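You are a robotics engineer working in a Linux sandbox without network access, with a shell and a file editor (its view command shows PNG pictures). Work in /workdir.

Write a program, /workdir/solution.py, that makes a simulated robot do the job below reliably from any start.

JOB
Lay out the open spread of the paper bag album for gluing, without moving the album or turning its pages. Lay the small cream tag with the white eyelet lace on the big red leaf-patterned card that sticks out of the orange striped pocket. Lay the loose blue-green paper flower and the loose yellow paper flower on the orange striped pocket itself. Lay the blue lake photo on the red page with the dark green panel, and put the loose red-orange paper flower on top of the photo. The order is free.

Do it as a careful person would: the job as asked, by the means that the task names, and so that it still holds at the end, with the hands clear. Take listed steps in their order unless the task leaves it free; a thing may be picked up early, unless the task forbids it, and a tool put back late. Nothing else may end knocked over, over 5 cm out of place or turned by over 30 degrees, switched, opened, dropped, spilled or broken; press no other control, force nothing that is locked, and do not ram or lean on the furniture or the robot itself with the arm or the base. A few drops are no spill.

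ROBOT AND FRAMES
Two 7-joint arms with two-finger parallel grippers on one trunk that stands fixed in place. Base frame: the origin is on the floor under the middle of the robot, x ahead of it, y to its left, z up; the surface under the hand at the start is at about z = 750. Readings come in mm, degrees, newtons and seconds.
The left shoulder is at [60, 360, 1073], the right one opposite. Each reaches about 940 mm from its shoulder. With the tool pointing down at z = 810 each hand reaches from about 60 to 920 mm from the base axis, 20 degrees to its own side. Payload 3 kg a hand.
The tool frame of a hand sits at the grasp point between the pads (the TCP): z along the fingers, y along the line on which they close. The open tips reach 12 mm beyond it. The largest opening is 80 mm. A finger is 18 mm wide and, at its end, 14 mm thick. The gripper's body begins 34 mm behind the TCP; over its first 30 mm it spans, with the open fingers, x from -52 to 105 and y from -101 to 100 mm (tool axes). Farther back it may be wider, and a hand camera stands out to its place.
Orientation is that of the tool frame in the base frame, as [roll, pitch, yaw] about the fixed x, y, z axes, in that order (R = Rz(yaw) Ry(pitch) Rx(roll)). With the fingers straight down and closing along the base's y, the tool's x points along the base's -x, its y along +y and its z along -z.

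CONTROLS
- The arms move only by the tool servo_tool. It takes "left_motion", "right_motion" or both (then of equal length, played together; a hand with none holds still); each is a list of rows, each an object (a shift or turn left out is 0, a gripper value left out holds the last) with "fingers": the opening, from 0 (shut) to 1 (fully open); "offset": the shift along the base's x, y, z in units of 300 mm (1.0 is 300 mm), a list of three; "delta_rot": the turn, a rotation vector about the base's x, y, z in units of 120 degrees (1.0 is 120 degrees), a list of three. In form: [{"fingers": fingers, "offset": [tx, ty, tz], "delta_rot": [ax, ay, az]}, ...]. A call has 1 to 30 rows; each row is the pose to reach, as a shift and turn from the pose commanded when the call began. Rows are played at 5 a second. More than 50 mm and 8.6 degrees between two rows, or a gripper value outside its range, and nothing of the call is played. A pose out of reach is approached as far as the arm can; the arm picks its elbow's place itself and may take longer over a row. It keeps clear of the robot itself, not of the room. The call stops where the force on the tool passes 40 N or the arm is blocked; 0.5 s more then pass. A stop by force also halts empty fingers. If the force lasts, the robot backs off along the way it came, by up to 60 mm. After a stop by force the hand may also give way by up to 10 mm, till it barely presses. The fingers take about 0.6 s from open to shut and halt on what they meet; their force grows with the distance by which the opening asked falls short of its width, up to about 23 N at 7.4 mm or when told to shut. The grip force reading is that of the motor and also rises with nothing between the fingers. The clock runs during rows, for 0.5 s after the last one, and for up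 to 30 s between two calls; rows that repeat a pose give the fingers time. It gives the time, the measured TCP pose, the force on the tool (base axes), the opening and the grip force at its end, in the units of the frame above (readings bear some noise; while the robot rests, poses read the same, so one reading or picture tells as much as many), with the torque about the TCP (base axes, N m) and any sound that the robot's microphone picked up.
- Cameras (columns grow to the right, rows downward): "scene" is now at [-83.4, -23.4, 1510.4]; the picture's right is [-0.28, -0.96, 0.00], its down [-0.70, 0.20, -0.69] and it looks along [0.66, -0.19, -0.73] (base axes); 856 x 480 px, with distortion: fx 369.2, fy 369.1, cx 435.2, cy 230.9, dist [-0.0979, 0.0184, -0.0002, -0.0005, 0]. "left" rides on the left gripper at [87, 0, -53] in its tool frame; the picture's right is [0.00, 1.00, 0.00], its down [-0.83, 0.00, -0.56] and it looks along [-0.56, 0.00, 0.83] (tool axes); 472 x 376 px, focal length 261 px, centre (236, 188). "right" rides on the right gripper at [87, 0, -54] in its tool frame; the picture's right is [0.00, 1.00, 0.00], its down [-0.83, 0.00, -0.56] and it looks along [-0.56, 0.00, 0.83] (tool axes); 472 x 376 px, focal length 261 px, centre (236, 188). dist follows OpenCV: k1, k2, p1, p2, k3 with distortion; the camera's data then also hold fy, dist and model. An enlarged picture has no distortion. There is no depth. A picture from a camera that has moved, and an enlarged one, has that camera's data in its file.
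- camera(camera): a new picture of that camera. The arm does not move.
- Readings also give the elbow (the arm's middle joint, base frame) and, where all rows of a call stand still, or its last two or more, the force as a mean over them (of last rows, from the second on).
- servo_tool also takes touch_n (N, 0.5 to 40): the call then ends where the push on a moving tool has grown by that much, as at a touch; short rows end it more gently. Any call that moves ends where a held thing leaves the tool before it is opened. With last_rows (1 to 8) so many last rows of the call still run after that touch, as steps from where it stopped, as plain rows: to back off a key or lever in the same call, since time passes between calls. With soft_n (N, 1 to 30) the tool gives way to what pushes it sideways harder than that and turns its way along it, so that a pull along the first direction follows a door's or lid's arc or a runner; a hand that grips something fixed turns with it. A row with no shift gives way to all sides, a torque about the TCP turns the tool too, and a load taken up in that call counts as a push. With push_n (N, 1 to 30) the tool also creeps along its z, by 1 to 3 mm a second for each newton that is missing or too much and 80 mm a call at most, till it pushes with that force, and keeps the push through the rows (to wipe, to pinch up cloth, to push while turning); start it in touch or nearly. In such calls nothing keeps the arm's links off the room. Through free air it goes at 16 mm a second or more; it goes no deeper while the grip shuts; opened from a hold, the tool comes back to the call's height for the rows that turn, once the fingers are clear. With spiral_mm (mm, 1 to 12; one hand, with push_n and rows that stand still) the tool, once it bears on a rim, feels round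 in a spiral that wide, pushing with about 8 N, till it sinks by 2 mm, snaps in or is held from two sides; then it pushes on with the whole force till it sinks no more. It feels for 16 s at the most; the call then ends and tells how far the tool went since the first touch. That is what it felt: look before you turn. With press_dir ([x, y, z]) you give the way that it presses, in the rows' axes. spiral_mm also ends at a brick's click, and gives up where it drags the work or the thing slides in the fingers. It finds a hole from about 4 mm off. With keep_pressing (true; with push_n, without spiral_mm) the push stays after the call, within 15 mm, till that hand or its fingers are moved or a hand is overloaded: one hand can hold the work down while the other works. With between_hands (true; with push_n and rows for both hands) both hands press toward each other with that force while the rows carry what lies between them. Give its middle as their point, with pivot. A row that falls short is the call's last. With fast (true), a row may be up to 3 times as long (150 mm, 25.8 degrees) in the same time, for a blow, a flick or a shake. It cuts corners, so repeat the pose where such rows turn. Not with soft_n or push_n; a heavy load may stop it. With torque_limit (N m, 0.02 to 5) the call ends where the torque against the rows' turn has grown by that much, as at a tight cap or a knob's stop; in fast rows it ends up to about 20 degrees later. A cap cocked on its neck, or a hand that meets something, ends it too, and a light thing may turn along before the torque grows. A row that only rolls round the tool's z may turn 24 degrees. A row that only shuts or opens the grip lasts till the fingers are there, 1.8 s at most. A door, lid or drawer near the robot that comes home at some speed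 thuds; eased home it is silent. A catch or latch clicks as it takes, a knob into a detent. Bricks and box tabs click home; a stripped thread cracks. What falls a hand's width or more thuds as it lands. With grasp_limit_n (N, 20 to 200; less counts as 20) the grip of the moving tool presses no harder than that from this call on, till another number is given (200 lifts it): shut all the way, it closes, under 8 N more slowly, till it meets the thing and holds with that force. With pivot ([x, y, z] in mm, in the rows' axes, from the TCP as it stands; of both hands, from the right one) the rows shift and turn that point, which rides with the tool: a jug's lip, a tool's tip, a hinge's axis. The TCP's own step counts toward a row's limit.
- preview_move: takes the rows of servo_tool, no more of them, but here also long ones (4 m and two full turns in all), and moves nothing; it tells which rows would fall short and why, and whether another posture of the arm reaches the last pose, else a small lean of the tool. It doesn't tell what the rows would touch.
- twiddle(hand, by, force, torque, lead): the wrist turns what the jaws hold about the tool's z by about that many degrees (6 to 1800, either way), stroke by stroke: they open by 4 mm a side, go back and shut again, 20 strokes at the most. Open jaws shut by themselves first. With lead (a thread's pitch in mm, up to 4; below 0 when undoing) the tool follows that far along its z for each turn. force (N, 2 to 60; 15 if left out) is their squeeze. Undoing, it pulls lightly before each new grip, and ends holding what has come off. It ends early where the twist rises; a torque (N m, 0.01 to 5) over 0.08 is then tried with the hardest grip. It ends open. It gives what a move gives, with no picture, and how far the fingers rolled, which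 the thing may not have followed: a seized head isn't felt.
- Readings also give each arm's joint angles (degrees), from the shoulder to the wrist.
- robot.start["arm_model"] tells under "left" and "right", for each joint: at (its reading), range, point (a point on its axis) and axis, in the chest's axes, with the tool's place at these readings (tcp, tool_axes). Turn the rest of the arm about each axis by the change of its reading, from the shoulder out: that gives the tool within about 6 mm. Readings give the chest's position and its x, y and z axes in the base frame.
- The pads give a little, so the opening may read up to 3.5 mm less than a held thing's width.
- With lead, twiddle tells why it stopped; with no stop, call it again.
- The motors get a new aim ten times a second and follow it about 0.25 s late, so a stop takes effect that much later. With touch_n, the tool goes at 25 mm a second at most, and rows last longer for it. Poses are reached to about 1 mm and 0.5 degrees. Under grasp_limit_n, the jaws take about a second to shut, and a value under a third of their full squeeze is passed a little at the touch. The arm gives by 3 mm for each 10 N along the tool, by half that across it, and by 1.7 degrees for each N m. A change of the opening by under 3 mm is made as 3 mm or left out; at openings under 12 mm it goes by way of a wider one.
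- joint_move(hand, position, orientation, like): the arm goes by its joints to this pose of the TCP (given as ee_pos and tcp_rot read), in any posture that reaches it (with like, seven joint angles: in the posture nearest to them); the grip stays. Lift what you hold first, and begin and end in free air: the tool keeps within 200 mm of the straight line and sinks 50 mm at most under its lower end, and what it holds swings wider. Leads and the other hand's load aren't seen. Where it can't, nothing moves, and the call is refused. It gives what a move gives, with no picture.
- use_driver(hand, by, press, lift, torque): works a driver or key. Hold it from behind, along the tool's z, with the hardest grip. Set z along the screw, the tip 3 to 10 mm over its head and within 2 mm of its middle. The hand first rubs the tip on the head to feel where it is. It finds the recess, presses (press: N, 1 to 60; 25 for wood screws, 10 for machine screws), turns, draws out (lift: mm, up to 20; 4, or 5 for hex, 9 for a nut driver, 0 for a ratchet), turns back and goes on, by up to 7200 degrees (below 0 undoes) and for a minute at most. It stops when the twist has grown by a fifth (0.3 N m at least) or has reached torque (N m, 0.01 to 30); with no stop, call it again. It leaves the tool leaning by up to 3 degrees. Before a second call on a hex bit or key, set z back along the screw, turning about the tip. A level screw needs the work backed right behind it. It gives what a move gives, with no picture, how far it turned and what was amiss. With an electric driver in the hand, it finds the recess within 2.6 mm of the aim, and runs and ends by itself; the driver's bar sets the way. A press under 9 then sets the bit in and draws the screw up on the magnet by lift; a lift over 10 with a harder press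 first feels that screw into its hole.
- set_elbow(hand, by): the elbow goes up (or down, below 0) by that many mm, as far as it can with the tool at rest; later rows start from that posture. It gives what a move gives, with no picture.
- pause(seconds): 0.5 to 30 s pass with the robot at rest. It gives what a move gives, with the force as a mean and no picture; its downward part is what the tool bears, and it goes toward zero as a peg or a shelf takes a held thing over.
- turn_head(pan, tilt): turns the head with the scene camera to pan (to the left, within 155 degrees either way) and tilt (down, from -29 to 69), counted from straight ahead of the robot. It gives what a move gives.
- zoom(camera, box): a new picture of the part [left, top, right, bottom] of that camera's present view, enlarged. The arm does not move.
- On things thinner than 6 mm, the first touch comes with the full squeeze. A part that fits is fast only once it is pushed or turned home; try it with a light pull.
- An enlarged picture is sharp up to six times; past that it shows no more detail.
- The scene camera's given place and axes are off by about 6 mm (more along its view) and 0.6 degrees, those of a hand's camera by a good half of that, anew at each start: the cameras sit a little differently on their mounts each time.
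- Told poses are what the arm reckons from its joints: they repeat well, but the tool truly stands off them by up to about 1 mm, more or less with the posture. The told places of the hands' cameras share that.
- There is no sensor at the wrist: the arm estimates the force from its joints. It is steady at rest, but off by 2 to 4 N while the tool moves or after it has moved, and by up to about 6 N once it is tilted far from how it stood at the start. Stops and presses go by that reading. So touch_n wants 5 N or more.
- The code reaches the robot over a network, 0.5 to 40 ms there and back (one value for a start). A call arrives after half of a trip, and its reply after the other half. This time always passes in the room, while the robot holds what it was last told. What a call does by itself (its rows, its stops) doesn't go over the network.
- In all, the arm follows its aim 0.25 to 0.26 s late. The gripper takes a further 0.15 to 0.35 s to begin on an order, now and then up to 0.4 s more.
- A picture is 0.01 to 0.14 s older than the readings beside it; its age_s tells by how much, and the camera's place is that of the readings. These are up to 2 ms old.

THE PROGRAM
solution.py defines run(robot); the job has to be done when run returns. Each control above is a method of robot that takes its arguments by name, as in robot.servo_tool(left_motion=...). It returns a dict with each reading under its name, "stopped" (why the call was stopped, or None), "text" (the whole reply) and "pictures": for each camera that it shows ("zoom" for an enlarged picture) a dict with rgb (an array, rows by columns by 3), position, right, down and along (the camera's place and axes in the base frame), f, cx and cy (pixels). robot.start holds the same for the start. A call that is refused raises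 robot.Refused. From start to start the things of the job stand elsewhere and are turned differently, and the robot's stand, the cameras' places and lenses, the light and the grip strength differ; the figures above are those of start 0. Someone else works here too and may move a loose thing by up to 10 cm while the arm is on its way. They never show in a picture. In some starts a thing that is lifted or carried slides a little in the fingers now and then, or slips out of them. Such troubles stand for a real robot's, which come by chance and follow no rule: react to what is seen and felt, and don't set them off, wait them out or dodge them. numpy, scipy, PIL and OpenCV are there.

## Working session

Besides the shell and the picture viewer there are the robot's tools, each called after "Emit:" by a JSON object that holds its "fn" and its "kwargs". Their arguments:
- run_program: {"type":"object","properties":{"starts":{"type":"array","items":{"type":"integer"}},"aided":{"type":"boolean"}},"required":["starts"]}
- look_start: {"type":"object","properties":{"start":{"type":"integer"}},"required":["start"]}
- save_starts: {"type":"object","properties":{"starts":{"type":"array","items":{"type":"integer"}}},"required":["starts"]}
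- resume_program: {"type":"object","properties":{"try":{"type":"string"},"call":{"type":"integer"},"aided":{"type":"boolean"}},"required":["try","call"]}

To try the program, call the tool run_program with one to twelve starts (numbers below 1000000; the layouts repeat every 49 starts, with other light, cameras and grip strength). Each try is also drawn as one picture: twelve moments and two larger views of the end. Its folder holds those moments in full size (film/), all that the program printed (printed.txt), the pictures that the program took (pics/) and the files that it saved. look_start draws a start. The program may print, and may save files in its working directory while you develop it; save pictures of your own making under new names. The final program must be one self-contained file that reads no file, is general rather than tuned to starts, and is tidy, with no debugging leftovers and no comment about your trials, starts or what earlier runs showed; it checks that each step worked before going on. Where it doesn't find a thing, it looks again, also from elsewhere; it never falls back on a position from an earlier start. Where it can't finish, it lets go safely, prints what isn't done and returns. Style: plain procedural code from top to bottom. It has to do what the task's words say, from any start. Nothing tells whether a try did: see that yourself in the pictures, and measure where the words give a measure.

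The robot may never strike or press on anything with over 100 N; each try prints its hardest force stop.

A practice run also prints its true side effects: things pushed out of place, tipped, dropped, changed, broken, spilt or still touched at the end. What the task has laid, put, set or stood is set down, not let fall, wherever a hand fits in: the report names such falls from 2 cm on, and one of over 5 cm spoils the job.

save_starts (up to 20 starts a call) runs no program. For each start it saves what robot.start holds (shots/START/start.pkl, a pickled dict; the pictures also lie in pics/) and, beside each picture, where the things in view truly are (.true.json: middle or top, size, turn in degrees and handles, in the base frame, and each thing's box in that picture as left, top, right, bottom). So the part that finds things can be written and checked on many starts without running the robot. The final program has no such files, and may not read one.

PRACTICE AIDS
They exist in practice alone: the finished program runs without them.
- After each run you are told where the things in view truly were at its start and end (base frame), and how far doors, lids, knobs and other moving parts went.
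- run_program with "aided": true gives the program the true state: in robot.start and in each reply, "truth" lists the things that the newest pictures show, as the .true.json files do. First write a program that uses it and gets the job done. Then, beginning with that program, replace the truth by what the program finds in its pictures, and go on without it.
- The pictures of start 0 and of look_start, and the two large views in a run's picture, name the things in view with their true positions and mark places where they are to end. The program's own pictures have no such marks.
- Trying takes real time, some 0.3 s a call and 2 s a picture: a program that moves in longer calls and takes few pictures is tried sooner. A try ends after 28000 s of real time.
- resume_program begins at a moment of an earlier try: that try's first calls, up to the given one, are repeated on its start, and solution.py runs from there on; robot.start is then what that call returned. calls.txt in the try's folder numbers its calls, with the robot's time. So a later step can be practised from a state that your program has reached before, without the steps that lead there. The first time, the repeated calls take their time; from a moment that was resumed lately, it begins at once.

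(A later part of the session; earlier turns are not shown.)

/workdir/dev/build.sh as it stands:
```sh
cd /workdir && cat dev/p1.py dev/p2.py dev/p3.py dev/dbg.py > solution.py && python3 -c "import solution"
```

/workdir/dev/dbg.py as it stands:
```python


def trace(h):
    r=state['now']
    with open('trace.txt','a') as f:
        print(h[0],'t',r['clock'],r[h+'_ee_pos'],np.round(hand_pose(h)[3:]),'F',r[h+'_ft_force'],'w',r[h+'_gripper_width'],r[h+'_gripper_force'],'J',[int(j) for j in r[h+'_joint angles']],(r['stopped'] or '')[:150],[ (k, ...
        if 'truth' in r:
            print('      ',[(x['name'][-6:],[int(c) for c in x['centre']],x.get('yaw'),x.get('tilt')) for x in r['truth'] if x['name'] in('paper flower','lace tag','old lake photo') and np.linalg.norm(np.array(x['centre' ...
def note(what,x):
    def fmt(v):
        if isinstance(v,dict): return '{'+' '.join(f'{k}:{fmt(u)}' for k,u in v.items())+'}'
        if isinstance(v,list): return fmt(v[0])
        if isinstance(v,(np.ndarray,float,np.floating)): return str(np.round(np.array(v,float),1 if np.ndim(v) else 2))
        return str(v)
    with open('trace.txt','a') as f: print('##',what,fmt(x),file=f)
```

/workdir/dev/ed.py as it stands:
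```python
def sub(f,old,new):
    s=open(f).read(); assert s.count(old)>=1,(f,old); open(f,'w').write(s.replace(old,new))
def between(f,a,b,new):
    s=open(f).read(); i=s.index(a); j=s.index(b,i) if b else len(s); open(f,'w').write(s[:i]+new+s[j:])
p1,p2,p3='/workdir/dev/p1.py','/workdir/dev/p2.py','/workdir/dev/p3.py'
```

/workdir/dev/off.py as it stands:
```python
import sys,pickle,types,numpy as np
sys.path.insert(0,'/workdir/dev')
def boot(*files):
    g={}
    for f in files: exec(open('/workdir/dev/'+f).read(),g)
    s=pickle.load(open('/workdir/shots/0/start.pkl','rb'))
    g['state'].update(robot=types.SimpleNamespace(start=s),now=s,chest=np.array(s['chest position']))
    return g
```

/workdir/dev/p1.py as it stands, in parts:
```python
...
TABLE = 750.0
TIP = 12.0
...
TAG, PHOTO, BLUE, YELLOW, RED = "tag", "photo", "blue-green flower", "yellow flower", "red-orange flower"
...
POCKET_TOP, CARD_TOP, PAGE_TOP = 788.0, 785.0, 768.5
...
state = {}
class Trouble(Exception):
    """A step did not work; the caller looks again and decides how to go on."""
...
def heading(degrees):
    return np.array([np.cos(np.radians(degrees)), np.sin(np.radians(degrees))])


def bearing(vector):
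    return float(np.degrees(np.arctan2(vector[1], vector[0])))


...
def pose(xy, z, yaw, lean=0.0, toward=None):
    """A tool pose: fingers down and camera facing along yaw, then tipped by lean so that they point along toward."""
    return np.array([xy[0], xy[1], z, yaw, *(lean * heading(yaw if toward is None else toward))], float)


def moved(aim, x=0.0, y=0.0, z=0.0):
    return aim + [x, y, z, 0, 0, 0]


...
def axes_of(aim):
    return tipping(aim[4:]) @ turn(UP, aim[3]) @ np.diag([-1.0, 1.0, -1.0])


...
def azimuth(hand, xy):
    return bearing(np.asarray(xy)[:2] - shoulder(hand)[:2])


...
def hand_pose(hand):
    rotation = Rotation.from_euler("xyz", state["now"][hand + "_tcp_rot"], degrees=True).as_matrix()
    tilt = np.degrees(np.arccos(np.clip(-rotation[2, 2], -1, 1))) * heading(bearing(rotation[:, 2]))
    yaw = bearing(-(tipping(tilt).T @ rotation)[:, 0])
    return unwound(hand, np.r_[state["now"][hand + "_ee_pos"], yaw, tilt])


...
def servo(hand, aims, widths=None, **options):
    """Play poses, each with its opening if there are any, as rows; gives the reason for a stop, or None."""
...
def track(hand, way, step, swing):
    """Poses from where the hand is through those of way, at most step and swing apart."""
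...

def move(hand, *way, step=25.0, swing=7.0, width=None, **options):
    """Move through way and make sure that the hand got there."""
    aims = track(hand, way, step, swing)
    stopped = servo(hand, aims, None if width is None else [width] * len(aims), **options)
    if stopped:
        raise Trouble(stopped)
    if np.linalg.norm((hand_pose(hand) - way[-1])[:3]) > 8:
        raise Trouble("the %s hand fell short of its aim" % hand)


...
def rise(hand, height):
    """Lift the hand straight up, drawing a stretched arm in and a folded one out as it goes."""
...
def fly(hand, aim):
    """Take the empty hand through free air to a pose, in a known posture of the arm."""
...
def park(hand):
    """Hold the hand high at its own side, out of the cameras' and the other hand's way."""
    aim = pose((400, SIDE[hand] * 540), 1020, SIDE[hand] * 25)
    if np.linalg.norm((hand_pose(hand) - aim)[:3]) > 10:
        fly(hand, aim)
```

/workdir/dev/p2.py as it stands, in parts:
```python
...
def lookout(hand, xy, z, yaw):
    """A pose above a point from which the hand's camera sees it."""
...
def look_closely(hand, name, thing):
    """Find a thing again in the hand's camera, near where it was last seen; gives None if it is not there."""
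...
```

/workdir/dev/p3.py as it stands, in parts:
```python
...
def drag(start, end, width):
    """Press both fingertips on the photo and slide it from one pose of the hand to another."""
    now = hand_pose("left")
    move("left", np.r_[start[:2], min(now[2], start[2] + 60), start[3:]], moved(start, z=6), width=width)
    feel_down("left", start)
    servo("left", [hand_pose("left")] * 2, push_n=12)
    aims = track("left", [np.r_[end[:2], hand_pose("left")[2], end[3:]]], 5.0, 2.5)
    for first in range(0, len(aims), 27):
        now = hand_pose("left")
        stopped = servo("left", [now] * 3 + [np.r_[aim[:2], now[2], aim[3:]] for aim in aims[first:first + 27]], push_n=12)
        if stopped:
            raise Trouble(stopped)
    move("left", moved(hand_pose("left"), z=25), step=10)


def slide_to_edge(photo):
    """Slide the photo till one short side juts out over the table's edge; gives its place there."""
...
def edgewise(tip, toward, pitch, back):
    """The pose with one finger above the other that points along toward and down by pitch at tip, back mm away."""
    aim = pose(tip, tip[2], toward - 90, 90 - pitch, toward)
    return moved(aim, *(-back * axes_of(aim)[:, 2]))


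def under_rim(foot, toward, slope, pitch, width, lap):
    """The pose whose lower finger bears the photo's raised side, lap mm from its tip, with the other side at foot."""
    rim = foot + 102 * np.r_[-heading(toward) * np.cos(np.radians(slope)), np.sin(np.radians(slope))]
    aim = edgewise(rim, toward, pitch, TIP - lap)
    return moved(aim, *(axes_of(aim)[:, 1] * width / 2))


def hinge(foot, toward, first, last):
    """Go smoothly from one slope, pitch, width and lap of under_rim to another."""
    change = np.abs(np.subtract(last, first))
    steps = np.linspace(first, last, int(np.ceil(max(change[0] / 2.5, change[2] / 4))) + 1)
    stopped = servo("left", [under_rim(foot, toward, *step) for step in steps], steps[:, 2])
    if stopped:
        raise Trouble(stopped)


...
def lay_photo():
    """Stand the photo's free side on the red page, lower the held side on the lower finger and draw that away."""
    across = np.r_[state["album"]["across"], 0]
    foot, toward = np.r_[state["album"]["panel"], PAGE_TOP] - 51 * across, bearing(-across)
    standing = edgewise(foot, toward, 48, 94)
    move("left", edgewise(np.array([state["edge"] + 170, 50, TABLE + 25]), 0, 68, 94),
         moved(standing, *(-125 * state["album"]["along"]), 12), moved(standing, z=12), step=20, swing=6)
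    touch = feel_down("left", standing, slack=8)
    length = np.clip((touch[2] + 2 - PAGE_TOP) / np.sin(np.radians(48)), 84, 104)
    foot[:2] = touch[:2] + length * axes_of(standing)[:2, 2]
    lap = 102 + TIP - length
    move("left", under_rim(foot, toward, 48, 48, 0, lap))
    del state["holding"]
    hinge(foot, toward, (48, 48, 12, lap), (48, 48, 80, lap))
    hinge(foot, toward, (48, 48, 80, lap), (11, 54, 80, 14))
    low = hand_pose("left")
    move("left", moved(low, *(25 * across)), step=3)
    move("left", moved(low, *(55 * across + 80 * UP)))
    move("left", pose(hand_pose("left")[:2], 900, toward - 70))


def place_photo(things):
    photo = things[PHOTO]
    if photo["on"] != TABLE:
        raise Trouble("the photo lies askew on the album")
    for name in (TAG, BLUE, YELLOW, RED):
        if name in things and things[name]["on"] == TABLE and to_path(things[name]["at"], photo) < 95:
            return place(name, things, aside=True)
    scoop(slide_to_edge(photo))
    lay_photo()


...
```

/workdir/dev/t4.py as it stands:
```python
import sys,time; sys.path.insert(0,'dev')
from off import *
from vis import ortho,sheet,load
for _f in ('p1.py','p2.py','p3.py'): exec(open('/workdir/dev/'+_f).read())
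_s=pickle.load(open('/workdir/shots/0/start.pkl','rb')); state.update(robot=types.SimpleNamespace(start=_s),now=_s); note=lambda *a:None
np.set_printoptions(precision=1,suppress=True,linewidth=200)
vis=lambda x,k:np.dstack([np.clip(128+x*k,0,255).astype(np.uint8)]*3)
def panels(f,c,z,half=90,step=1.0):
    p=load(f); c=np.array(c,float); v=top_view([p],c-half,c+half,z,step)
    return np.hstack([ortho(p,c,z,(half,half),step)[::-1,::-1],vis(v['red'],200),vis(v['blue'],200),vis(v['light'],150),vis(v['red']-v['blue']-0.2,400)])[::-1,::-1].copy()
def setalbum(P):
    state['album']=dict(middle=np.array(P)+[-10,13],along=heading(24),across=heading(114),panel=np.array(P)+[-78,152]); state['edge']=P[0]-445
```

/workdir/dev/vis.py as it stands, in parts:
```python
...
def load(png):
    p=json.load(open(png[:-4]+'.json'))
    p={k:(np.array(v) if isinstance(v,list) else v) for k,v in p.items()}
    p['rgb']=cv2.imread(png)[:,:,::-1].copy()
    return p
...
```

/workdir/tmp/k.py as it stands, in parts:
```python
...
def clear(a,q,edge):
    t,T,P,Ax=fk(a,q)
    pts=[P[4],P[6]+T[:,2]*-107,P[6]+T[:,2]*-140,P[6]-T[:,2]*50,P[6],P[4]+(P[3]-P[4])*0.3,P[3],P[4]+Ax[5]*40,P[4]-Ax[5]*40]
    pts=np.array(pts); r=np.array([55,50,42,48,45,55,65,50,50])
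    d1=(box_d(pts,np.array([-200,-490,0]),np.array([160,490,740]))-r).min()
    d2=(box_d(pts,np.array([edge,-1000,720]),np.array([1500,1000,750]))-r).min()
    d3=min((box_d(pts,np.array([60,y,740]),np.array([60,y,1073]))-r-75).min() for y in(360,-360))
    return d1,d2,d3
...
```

```bash
cd /workdir && grep -n "19[0-9]\.\|20[01]\." runs/020_start5/calls.txt | cut -c1-330 | tail -12; cat dev/t7.py
```

```text
119:119 193.1 s servo_tool
120:120 193.8 s servo_tool
121:121 196.8 s servo_tool
122:122 198.0 s servo_tool
123:123 200.4 s servo_tool
124:124 201.5 s servo_tool
exec(open('/workdir/dev/t4.py').read())
print(state['robot'].start['arm_model']['left']['range'])
def follow(hand,joints,aim):
    low, high = np.transpose(state["robot"].start["arm_model"][hand]["range"])
    wanted=axes_of(aim)
    for _ in range(60):
        tip, rotation, points, axes = forward(hand, joints)
        error = np.r_[aim[:3] - tip, 200 * Rotation.from_matrix(wanted @ rotation.T).as_rotvec()]
        if np.linalg.norm(error) < 1.0: return joints,0
        J = np.vstack([np.cross(axes, tip - points).T, 200 * axes.T])
        step = np.degrees(J.T @ np.linalg.solve(J @ J.T + 100 * np.eye(6), error))
        joints = np.clip(joints + step * min(1.0, 15 / np.abs(step).max()), low+2, high-2)
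    return joints,np.linalg.norm(error)
for P in ((760,-83),(760,17),(810,-83),(860,-83),(860,17)):
    setalbum(P); across=np.r_[state['album']['across'],0]
    foot,toward=np.r_[state["album"]["panel"], PAGE_TOP] - 51 * across, bearing(-across)
    a=edgewise(np.array([state['edge']+75,20,775]),0,38,94); b=edgewise(foot+[0,0,20],toward,48,94)
    j,_=follow('left',np.array([39,14,17,146,-107,47,64.]),a); o=[]
    for k,t in enumerate(np.linspace(0,1,41)):
        j,e=follow('left',j,a+(b-a)*t)
        if k%10==0: o.append(str([int(x) for x in j]).replace(' ','')+(f'!{e:.0f}' if e else ''))
    print(P,*o)
print()
for P in ((760,-83),(760,17),(810,-83),(860,-83),(860,17)):
    setalbum(P); across=np.r_[state['album']['across'],0]
    foot,toward=np.r_[state["album"]["panel"], PAGE_TOP] - 51 * across, bearing(-across)
    a=edgewise(np.array([state['edge']+75,20,775]),0,38,94); b=edgewise(foot+[0,0,20],toward,48,94)
    m=edgewise(np.r_[state['album']['panel']+[-20,0],PAGE_TOP+22],0,52,94)
    j,_=follow('left',np.array([39,14,17,146,-107,47,64.]),a); o=[]
    for k,aim in enumerate(np.vstack([np.linspace(a,m,20,endpoint=False),np.linspace(m,b,21)])):
        j,e=follow('left',j,aim)
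        if k%10==0: o.append(str([int(x) for x in j]).replace(' ','')+(f'!{e:.0f}' if e else ''))
    print(P,*o)
print()
for P in ((760,-83),(760,17),(810,-83),(860,-83),(860,17)):
    setalbum(P); across=np.r_[state['album']['across'],0]
    foot,toward=np.r_[state["album"]["panel"], PAGE_TOP] - 51 * across, bearing(-across)
    a=edgewise(np.array([state['edge']+75,20,775]),0,38,94); b=edgewise(foot+[0,0,13],toward,48,94)
    m=edgewise(np.array([state["edge"] + 190, 60, TABLE + 30]), 0, 68, 94); m2=edgewise(foot + [-20, 0, 25] + 35 * across, toward / 2, 66, 94)
    j,_=follow('left',np.array([39,14,17,146,-107,47,64.]),a); o=[]
    for k,aim in enumerate(np.vstack([np.linspace(a,m,20,endpoint=False),np.linspace(m,m2,20,endpoint=False),np.linspace(m2,b,21)])):
        j,e=follow('left',j,aim)
        if k%15==0: o.append(str([int(x) for x in j]).replace(' ','')+(f'!{e:.0f}' if e else ''))
    print(P,*o)
print()
for P in ((760,-83),(760,17),(810,-83),(860,-83),(860,17)):
    setalbum(P); across=np.r_[state['album']['across'],0]; along=np.r_[state['album']['along'],0]
    foot,toward=np.r_[state["album"]["panel"], PAGE_TOP] - 51 * across, bearing(-across)
    a=edgewise(np.array([state['edge']+75,20,775]),0,38,94); b=edgewise(foot+[0,0,12],toward,48,94)
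    m=edgewise(np.array([state["edge"] + 170, 50, TABLE + 25]), 0, 68, 94); m2=edgewise(foot + [0, 0, 12] -125 * along, toward , 50, 94)
    j,_=follow('left',np.array([39,14,17,146,-107,47,64.]),a); o=[]
    for k,aim in enumerate(np.vstack([np.linspace(a,m,20,endpoint=False),np.linspace(m,m2,20,endpoint=False),np.linspace(m2,b,21)])):
        j,e=follow('left',j,aim)
        if k%10==0 and k>10: o.append(str([int(x) for x in j]).replace(' ','')+(f'!{e:.0f}' if e else ''))
    print(P,*o)
```

```bash
cd /workdir && sed -n 110,119p runs/020_start5/calls.txt; grep "^## place" runs/020_start*/trace.txt runs/019*/trace.txt runs/018*/trace.txt runs/017*/trace.txt | cut -c1-230; cat dev/t4.py | head -30
```

```text
110 166.5 s servo_tool
111 171.3 s servo_tool
112 175.4 s servo_tool
113 179.6 s servo_tool
114 180.5 s servo_tool
115 181.8 s servo_tool
116 181.9 s camera
117 188.5 s servo_tool
118 189.5 s servo_tool
119 193.1 s servo_tool
runs/020_start10/trace.txt:## place {album:{middle:[793.3 -17.8] across:[-0.4  0.9] along:[0.9 0.4] panel:[728.8 118.2]} edge:363.87 scene shift:[4.1 0.9 0. ]}
runs/020_start2/trace.txt:## place {album:{middle:[801.3 -67.9] across:[-0.4  0.9] along:[0.9 0.4] panel:[734.6  71.5]} edge:370.19 scene shift:[  2.9 -13.4   0. ]}
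runs/020_start3/trace.txt:## place {album:{middle:[801.1  29.9] across:[-0.4  0.9] along:[0.9 0.4] panel:[731.5 170. ]} edge:364.38 scene shift:[-11.9  -1.8   0. ]}
runs/020_start5/trace.txt:## place {album:{middle:[750.2 -21.6] across:[-0.4  0.9] along:[0.9 0.4] panel:[683.6 121.9]} edge:324.45 scene shift:[11.2  2.4  0. ]}
runs/020_start7/trace.txt:## place {album:{middle:[795.2  28. ] across:[-0.4  0.9] along:[0.9 0.4] panel:[730.5 166. ]} edge:363.06 scene shift:[-8.7 10.3  0. ]}
runs/020_start8/trace.txt:## place {album:{middle:[797.3 -22.7] across:[-0.4  0.9] along:[0.9 0.4] panel:[728.4 115.9]} edge:364.22 scene shift:[ -1.5 -11.3   0. ]}
runs/019_start15/trace.txt:## place {album:{middle:[839.8 -18.9] across:[-0.4  0.9] along:[0.9 0.4] panel:[775.4 117.8]} edge:407.78 scene shift:[-4.5 -6.   0. ]}
runs/019_start4/trace.txt:## place {album:{middle:[847.7  29.1] across:[-0.4  0.9] along:[0.9 0.4] panel:[780.7 168. ]} edge:416.59 scene shift:[-0.2 17.4  0. ]}
runs/019_start6/trace.txt:## place {album:{middle:[853.9 -25.1] across:[-0.4  0.9] along:[0.9 0.4] panel:[787.6 115.7]} edge:425.56 scene shift:[13.3 -4.2  0. ]}
runs/019_start9/trace.txt:## place {album:{middle:[847.2  32.3] across:[-0.4  0.9] along:[0.9 0.4] panel:[778.3 171.8]} edge:417.3 scene shift:[ 5.  10.2  0. ]}
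runs/018_start1/trace.txt:## place {album:{middle:[851.6  29.1] across:[-0.4  0.9] along:[0.9 0.4] panel:[780.7 171. ]} edge:412.01 scene shift:[-6.2  4.8  0. ]}
runs/018_start11/trace.txt:## place {album:{middle:[748.2  30.3] across:[-0.4  0.9] along:[0.9 0.4] panel:[681.  168.7]} edge:323.05 scene shift:[14.3 10.6  0. ]}
runs/018_start5/trace.txt:## place {album:{middle:[750.3 -21.9] across:[-0.4  0.9] along:[0.9 0.4] panel:[684.  121.6]} edge:324.53 scene shift:[11.3  2.1  0. ]}
runs/018_start6/trace.txt:## place {album:{middle:[853.3 -24.7] across:[-0.4  0.9] along:[0.9 0.4] panel:[787.1 115.4]} edge:425.02 scene shift:[12.8 -4.1  0. ]}
runs/017_start0/trace.txt:## place {album:{middle:[801.8 -65.5] across:[-0.4  0.9] along:[0.9 0.4] panel:[733.9  74.4]} edge:364.15 scene shift:[-7.6  5.5  0. ]}
import sys,time; sys.path.insert(0,'dev')
from off import *
from vis import ortho,sheet,load
for _f in ('p1.py','p2.py','p3.py'): exec(open('/workdir/dev/'+_f).read())
_s=pickle.load(open('/workdir/shots/0/start.pkl','rb')); state.update(robot=types.SimpleNamespace(start=_s),now=_s); note=lambda *a:None
np.set_printoptions(precision=1,suppress=True,linewidth=200)
vis=lambda x,k:np.dstack([np.clip(128+x*k,0,255).astype(np.uint8)]*3)
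def panels(f,c,z,half=90,step=1.0):
    p=load(f); c=np.array(c,float); v=top_view([p],c-half,c+half,z,step)
    return np.hstack([ortho(p,c,z,(half,half),step)[::-1,::-1],vis(v['red'],200),vis(v['blue'],200),vis(v['light'],150),vis(v['red']-v['blue']-0.2,400)])[::-1,::-1].copy()
def setalbum(P):
    state['album']=dict(middle=np.array(P)+[-10,13],along=heading(24),across=heading(114),panel=np.array(P)+[-78,152]); state['edge']=P[0]-445
```

```bash
cd /workdir && cat > dev/x1.py <<'E'


def run(robot):
    import pickle
    s0 = pickle.load(open('/workdir/shots/0/start.pkl','rb')) if False else None
    state.clear()
    state.update({"robot": robot, "now": robot.start, "fell": set()})
    if "arm_model" not in robot.start:
        robot.start["arm_model"] = ARM
    J = lambda: [int(j) for j in state["now"]["left_joint angles"]]
    home, hj = hand_pose("left"), list(state["now"]["left_joint angles"])
    for P in ((760,-33),(760,-83),(860,-83)):
        al=heading(24); ac=heading(114); panel=np.array(P)+[-78,152]; edge=P[0]-440
        across=np.r_[ac,0]
        foot, toward = np.r_[panel, PAGE_TOP+30] - 51 * across, bearing(-across)
        standing = edgewise(foot, toward, 48, 94)
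        near = foot + np.r_[-125*al, 12]
        for kind in "ABC":
            way = {"A":[edgewise(np.array([edge + 170, 50, TABLE + 55]), 0, 68, 94), edgewise(near,toward,48,94), moved(standing,z=12)],
                   "B":[edgewise(np.array([edge + 170, 50, TABLE + 55]), 0, 88, 94), edgewise(near,toward,80,94), moved(standing,z=12)],
                   "C":[edgewise(np.array([edge + 170, 50, TABLE + 55]), 0, 68, 94), edgewise(near,toward,48,94), moved(standing,z=12)]}[kind]
            out=[]
            for k,aim in enumerate(way+[under_rim(foot,toward,48,48,80,20), under_rim(foot,toward,11,54,80,14)]):
                servo("left", track("left",[aim],20,6))
                out.append(str(J()).replace(' ','')+"e%d"%np.linalg.norm((hand_pose("left")-aim)[:3]))
                if kind=="C" and k==0:
                    state["now"]=robot.set_elbow(hand="left",by=-120); out.append('E'+str(J()).replace(' ',''))
            print(P,kind,*out)
            rise("left",950)
            up=moved(home,60,0,80)
            state["now"]=robot.joint_move(hand="left",position=up[:3].tolist(),orientation=Rotation.from_matrix(axes_of(up)).as_euler("xyz",degrees=True).tolist(),like=hj)
            move("left",moved(home,P[0]-760,0,0))
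E
python3 - <<'E'
import pickle
s=pickle.load(open('/workdir/shots/0/start.pkl','rb'))
open('/workdir/dev/x0.py','w').write('\nARM='+repr(s['arm_model'])+'\n')
E
cat dev/p1.py dev/p2.py dev/p3.py dev/dbg.py dev/x0.py dev/x1.py > solution.py && python3 -c "import solution"
```

```text
(no output)
```

Emit:
{"fn": "resume_program", "kwargs": {"try": "020_start5", "call": 116}}

```text
start 5: the program crashed; ended at 194 s after 7 calls; force stops 0; side effects: old photo is still touched; picture: runs/021_start5/film.png
truly, at the start (base frame, mm): paper flower middle [451.0, 204.0, 752.0], turned -112.0 degrees; striped album page middle [760.0, -33.0, 782.0], turned to -0.0 degrees (shut 0.0, open 180.0); lace tag middle [467.0, -392.0, 751.0], turned -27.0 degrees; floral pull-out card middle [804.0, -112.0, 784.0], turned -66.0 degrees; old lake photo middle [384.0, 7.0, 750.0], turned 54.0 degrees; red album page middle [694.0, 113.0, 766.0], turned to 180.5 degrees (shut 0.0, open 180.0); paper flower middle [514.0, 63.0, 752.0], turned -91.0 degrees; paper flower middle [544.0, -89.0, 752.0], turned 34.0 degrees; journal card middle [685.0, 129.0, 766.0], turned 114.0 degrees; album tie middle [693.0, 231.0, 752.0]; album tie middle [712.0, 223.0, 752.0]; album cover middle [692.0, 113.0, 756.0], turned to 180.5 degrees (shut 0.0, open 180.0); chipboard card middle [645.0, 345.0, 750.0], turned -87.0 degrees; eyelet lace middle [516.0, -415.0, 754.0], its own corners [[486.0, -415.0, 759.0], [530.0, -441.0, 754.0], [547.0, -417.0, 755.0], [499.0, -388.0, 757.0]], 72% lying open; chipboard card middle [740.0, 350.0, 750.0], turned -94.0 degrees; olive album page middle [757.0, -33.0, 773.0], turned to -0.0 degrees (shut 0.0, open 180.0)
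truly, at the end (base frame, mm): paper flower middle [773.0, -14.0, 790.0], turned -141.0 degrees; striped album page middle [760.0, -33.0, 782.0], turned to -0.0 degrees (shut 0.0, open 180.0); lace tag middle [780.0, -91.0, 786.0], turned -144.0 degrees; floral pull-out card middle [804.0, -112.0, 784.0], turned -66.0 degrees; old lake photo middle [686.0, 110.0, 912.0], turned -65.0 degrees; red album page middle [694.0, 113.0, 766.0], turned to 180.5 degrees (shut 0.0, open 180.0); paper flower middle [731.0, -32.0, 790.0], turned -59.0 degrees; paper flower middle [544.0, -89.0, 752.0], turned 34.0 degrees; journal card middle [685.0, 129.0, 766.0], turned 114.0 degrees; album cover middle [692.0, 113.0, 756.0], turned to 180.5 degrees (shut 0.0, open 180.0); album tie middle [712.0, 223.0, 752.0]; album tie middle [693.0, 231.0, 752.0]; olive album page middle [757.0, -33.0, 773.0], turned to -0.0 degrees (shut 0.0, open 180.0); brown album page middle [758.0, -33.0, 764.0], turned to -0.0 degrees (shut 0.0, open 180.0); paper bag album middle [756.0, -30.0, 767.0], turned -66.0 degrees; chipboard card middle [645.0, 345.0, 750.0], turned -87.0 degrees
truly, parts that move: striped album page turns from 0 (shut) to 180 (open) degrees: -0 at the start, -0 to -0 on the way, -0 at the end; red album page turns from 0 (shut) to 180 (open) degrees: 180.5 at the start, 180.5 to 180.5 on the way, 180.5 at the end; album cover turns from 0 (shut) to 180 (open) degrees: 180.5 at the start, 178.7 to 180.5 on the way, 180.5 at the end; olive album page turns from 0 (shut) to 180 (open) degrees: -0 at the start, -0 to -0 on the way, -0 at the end; embosser crank turns from 0 (shut) to 1800 (open) degrees: 0 at the start, 0 to 0 on the way, 0 at the end; brown album page turns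 from 0 (shut) to 180 (open) degrees: -0 at the start, -0 to -0 on the way, -0 at the end; embosser pressure plate turns from 0 (shut) to 105 (open) degrees: -0 at the start, -0 to -0 on the way, -0 at the end
(760, -33) A [33,7,2,143,-50,16,-6]e1 [-37,44,51,132,-63,-5,-92]e1 [-47,64,63,116,-54,15,-116]e1 [-43,64,63,112,-53,16,-114]e0 [-43,63,58,113,-55,17,-114]e2
Traceback (most recent call last):
  File "solution.py", line 1024, in run
    state["now"]=robot.joint_move(hand="left",position=up[:3].tolist(),orientation=Rotation.from_matrix(axes_of(up)).as_euler("xyz",degrees=True).tolist(),like=hj)
                 ~~~~~~~~~~~~~~~~^^^^^^^^^^^^^^^^^^^^^^^^^^^^^^^^^^^^^^^^^^^^^^^^^^^^^^^^^^^^^^^^^^^^^^^^^^^^^^^^^^^^^^^^^^^^^^^^^^^^^^^^^^^^^^^^^^^^^^^^^^^^^^^^^^
Refused: it found no way there; nothing moved
```

```bash
cd /workdir && python3 - <<'E'
s=open('dev/x1.py').read()
i=s.index('            rise("left",950)')
s=s[:i]+'''            rise("left",950)
            fly("left", pose((420,20),930,-90))
            move("left",moved(home,P[0]-760+20,0,30), moved(home,P[0]-760,0,0))
            print('   home',J())
'''
s=s.replace('for kind in "ABC"','for kind in "BCA"')
open('dev/x1.py','w').write(s)
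E
cat dev/p1.py dev/p2.py dev/p3.py dev/dbg.py dev/x0.py dev/x1.py > solution.py && python3 -c "import solution"
```

```text
(no output)
```

Emit:
{"fn": "resume_program", "kwargs": {"try": "020_start5", "call": 116}}

```text
start 5: the program ran to its end; ended at 353 s after 75 calls; force stops 0; side effects: album was pushed out of place; old photo is still touched; picture: runs/022_start5/film.png
truly, at the start (base frame, mm): paper flower middle [451.0, 204.0, 752.0], turned -112.0 degrees; striped album page middle [760.0, -33.0, 782.0], turned to -0.0 degrees (shut 0.0, open 180.0); lace tag middle [467.0, -392.0, 751.0], turned -27.0 degrees; floral pull-out card middle [804.0, -112.0, 784.0], turned -66.0 degrees; old lake photo middle [384.0, 7.0, 750.0], turned 54.0 degrees; red album page middle [694.0, 113.0, 766.0], turned to 180.5 degrees (shut 0.0, open 180.0); paper flower middle [514.0, 63.0, 752.0], turned -91.0 degrees; paper flower middle [544.0, -89.0, 752.0], turned 34.0 degrees; journal card middle [685.0, 129.0, 766.0], turned 114.0 degrees; album tie middle [693.0, 231.0, 752.0]; album tie middle [712.0, 223.0, 752.0]; album cover middle [692.0, 113.0, 756.0], turned to 180.5 degrees (shut 0.0, open 180.0); chipboard card middle [645.0, 345.0, 750.0], turned -87.0 degrees; eyelet lace middle [516.0, -415.0, 754.0], its own corners [[486.0, -415.0, 759.0], [530.0, -441.0, 754.0], [547.0, -417.0, 755.0], [499.0, -388.0, 757.0]], 72% lying open; chipboard card middle [740.0, 350.0, 750.0], turned -94.0 degrees; olive album page middle [757.0, -33.0, 773.0], turned to -0.0 degrees (shut 0.0, open 180.0)
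truly, at the end (base frame, mm): paper flower middle [736.0, 29.0, 790.0], turned -141.0 degrees; striped album page middle [728.0, 11.0, 782.0], turned to -0.0 degrees (shut 0.0, open 180.0); lace tag middle [744.0, -44.0, 786.0], turned -151.0 degrees; floral pull-out card middle [776.0, -68.0, 784.0], turned -64.0 degrees; old lake photo middle [463.0, 19.0, 804.0], turned -1.0 degrees; red album page middle [654.0, 153.0, 766.0], turned to 180.5 degrees (shut 0.0, open 180.0); paper flower middle [699.0, 12.0, 790.0], turned -56.0 degrees; paper flower middle [544.0, -89.0, 752.0], turned 34.0 degrees; album cover middle [653.0, 153.0, 756.0], turned to 180.5 degrees (shut 0.0, open 180.0); eyelet lace middle [692.0, -65.0, 792.0], its own corners [[710.0, -51.0, 797.0], [667.0, -49.0, 786.0], [660.0, -77.0, 794.0], [722.0, -76.0, 797.0]], 50% lying open; olive album page middle [725.0, 10.0, 773.0], turned to -0.0 degrees (shut 0.0, open 180.0); paper bag album middle [724.0, 14.0, 767.0], turned -63.0 degrees; brown album page middle [726.0, 11.0, 764.0], turned to -0.0 degrees (shut 0.0, open 180.0); album tie middle [700.0, -137.0, 753.0]; album tie middle [713.0, -156.0, 753.0]; rubber stamp middle [625.0, -475.0, 764.0], turned -84.0 degrees
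truly, parts that move: striped album page turns from 0 (shut) to 180 (open) degrees: -0 at the start, -0 to -0 on the way, -0 at the end; red album page turns from 0 (shut) to 180 (open) degrees: 180.5 at the start, 180.5 to 180.5 on the way, 180.5 at the end; album cover turns from 0 (shut) to 180 (open) degrees: 180.5 at the start, 178.7 to 180.5 on the way, 180.5 at the end; olive album page turns from 0 (shut) to 180 (open) degrees: -0 at the start, -0 to -0 on the way, -0 at the end; embosser crank turns from 0 (shut) to 1800 (open) degrees: 0 at the start, 0 to 0 on the way, 0 at the end; brown album page turns from 0 (shut) to 180 (open) degrees: -0 at the start, -0 to -0 on the way, -0 at the end
(760, -33) B [21,11,15,132,-7,34,-48]e0 [6,23,24,119,-6,32,-121]e1 [-34,45,54,120,10,6,-163]e1 [-29,44,52,116,10,8,-160]e1 [-26,44,45,118,10,7,-161]e2
   home [59, 12, 3, 149, -102, 46, 67]
(760, -33) C [38,7,-2,144,-48,16,-8]e0 E[-44,54,85,139,-93,62,10] [-55,73,70,129,-97,23,-78]e0 [-54,81,73,113,-77,30,-106]e0 [-49,80,74,110,-76,30,-104]e1 [-51,80,70,111,-79,32,-103]e3
   home [59, 12, 3, 149, -102, 46, 68]
(760, -33) A [38,7,-2,143,-48,16,-8]e0 [-37,43,51,132,-61,-6,-94]e0 [-47,63,63,116,-53,15,-116]e0 [-43,63,63,112,-52,16,-115]e0 [-42,62,57,114,-54,15,-114]e2
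   home [60, 12, 2, 149, -101, 45, 67]
(760, -83) B [26,11,9,132,-5,34,-49]e0 [13,26,21,113,-7,33,-117]e0 [-26,46,51,117,9,5,-158]e1 [-21,45,49,113,9,7,-155]e1 [-19,45,43,115,8,6,-156]e6
   home [57, 12, 5, 149, -102, 46, 68]
(760, -83) C [36,7,-1,144,-49,16,-7]e0 E[-44,53,85,139,-92,61,10] [-47,74,70,124,-100,24,-72]e1 [-47,80,72,110,-79,29,-99]e1 [-42,81,74,106,-79,31,-98]e0 [-45,81,70,108,-81,31,-99]e7
   home [60, 12, 2, 149, -102, 46, 67]
(760, -83) A [39,7,-3,144,-48,15,-8]e0 [-23,40,44,128,-59,-9,-89]e0 [-39,62,60,113,-53,12,-112]e0 [-35,61,60,109,-51,14,-110]e0 [-35,61,55,111,-53,13,-110]e7
   home [59, 12, 3, 149, -102, 46, 68]
(860, -83) B [15,23,16,115,-11,40,-51]e0 [6,41,29,90,-18,44,-116]e0 [-21,58,48,93,-7,17,-147]e1 [-16,59,47,87,-7,20,-145]e1 [-17,59,43,90,-9,19,-145]e7
   home [60, 18, -10, 139, -111, 37, 65]
(860, -83) C [31,17,-1,130,-39,17,-23]e0 E[-38,57,78,125,-92,60,0] [-42,83,74,108,-88,30,-91]e0 [-35,83,72,88,-64,33,-117]e0 [-30,83,73,83,-63,35,-116]e0 [-33,82,69,86,-64,34,-116]e7
   home [60, 18, -10, 139, -111, 36, 65]
(860, -83) A [32,17,-1,130,-40,17,-22]e0 [-27,54,53,113,-39,5,-115]e0 [-28,68,58,91,-34,22,-131]e1 [-24,67,57,86,-33,24,-129]e0 [-25,68,54,89,-35,23,-130]e7
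   home [60, 18, -10, 139, -111, 37, 65]
```

```bash
cd /workdir && python3 - <<'E'
exec(open('dev/ed.py').read())
sub(p3,'''    move("left", moved(hand_pose("left"), z=25), step=10)


def slide_to_edge''','''    servo("left", track("left", [moved(hand_pose("left"), z=30)], 10.0, 2.5))


def slide_to_edge''')
sub(p3,'''    stopped = servo("left", [under_rim(foot, toward, *step) for step in steps], steps[:, 2])
    if stopped:
        raise Trouble(stopped)
''','''    aims = [under_rim(foot, toward, *step) for step in steps]
    make_sure("left", aims[-1], servo("left", aims, steps[:, 2]))
''')
sub(p1,'''def move(hand, *way, step=25.0, swing=7.0, width=None, **options):
    """Move through way and make sure that the hand got there."""
    aims = track(hand, way, step, swing)
    stopped = servo(hand, aims, None if width is None else [width] * len(aims), **options)
    if stopped:
        raise Trouble(stopped)
    if np.linalg.norm((hand_pose(hand) - way[-1])[:3]) > 8:
        raise Trouble("the %s hand fell short of its aim" % hand)
''','''def make_sure(hand, aim, stopped):
    if stopped:
        raise Trouble(stopped)
    if np.linalg.norm((hand_pose(hand) - aim)[:3]) > 9:
        raise Trouble("the %s hand fell short of its aim" % hand)


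def move(hand, *way, step=25.0, swing=7.0, width=None, **options):
    """Move through way and make sure that the hand got there."""
    aims = track(hand, way, step, swing)
    make_sure(hand, way[-1], servo(hand, aims, None if width is None else [width] * len(aims), **options))
''')
sub(p3,'''    move("left", edgewise(np.array([state["edge"] + 170, 50, TABLE + 25]), 0, 68, 94),
         moved(standing, *(-125 * state["album"]["along"]), 12), moved(standing, z=12), step=20, swing=6)
''','''    move("left", edgewise(np.array([state["edge"] + 170, 50, TABLE + 25]), 0, 68, 94), step=20, swing=6)
    # With the elbow out to the side, the wrist stays bent all the way to the page.
    state["now"] = state["robot"].set_elbow(hand="left", by=-120)
    trace("left")
    move("left", moved(standing, *(-125 * state["album"]["along"]), 12), moved(standing, z=12), step=20, swing=6)
''')
sub(p3,'''def place_photo(things):
    photo = things[PHOTO]
    if photo["on"] != TABLE:
        raise Trouble("the photo lies askew on the album")
''','''def centre_photo(photo):
    """Slide a photo that lies off the middle of the red page to that middle."""
    yaw = azimuth("left", photo["at"])
    park("right")
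    fly("left", lookout("left", photo["at"], PAGE_TOP + 130, yaw))
    photo = look_closely("left", PHOTO, photo) or photo
    shift = state["album"]["panel"] - photo["at"]
    grip = photo["at"] + shift * min(1.0, 15 / np.linalg.norm(shift))
    drag(pose(grip, PAGE_TOP + TIP, yaw), pose(grip + shift, PAGE_TOP + TIP, yaw), 10)


def place_photo(things):
    photo = things[PHOTO]
    if photo["on"] == PAGE_TOP:
        return centre_photo(photo)
    if photo["on"] != TABLE:
        raise Trouble("it lies on the wrong page")
''')
E
sh dev/build.sh
```

```text
(no output)
```

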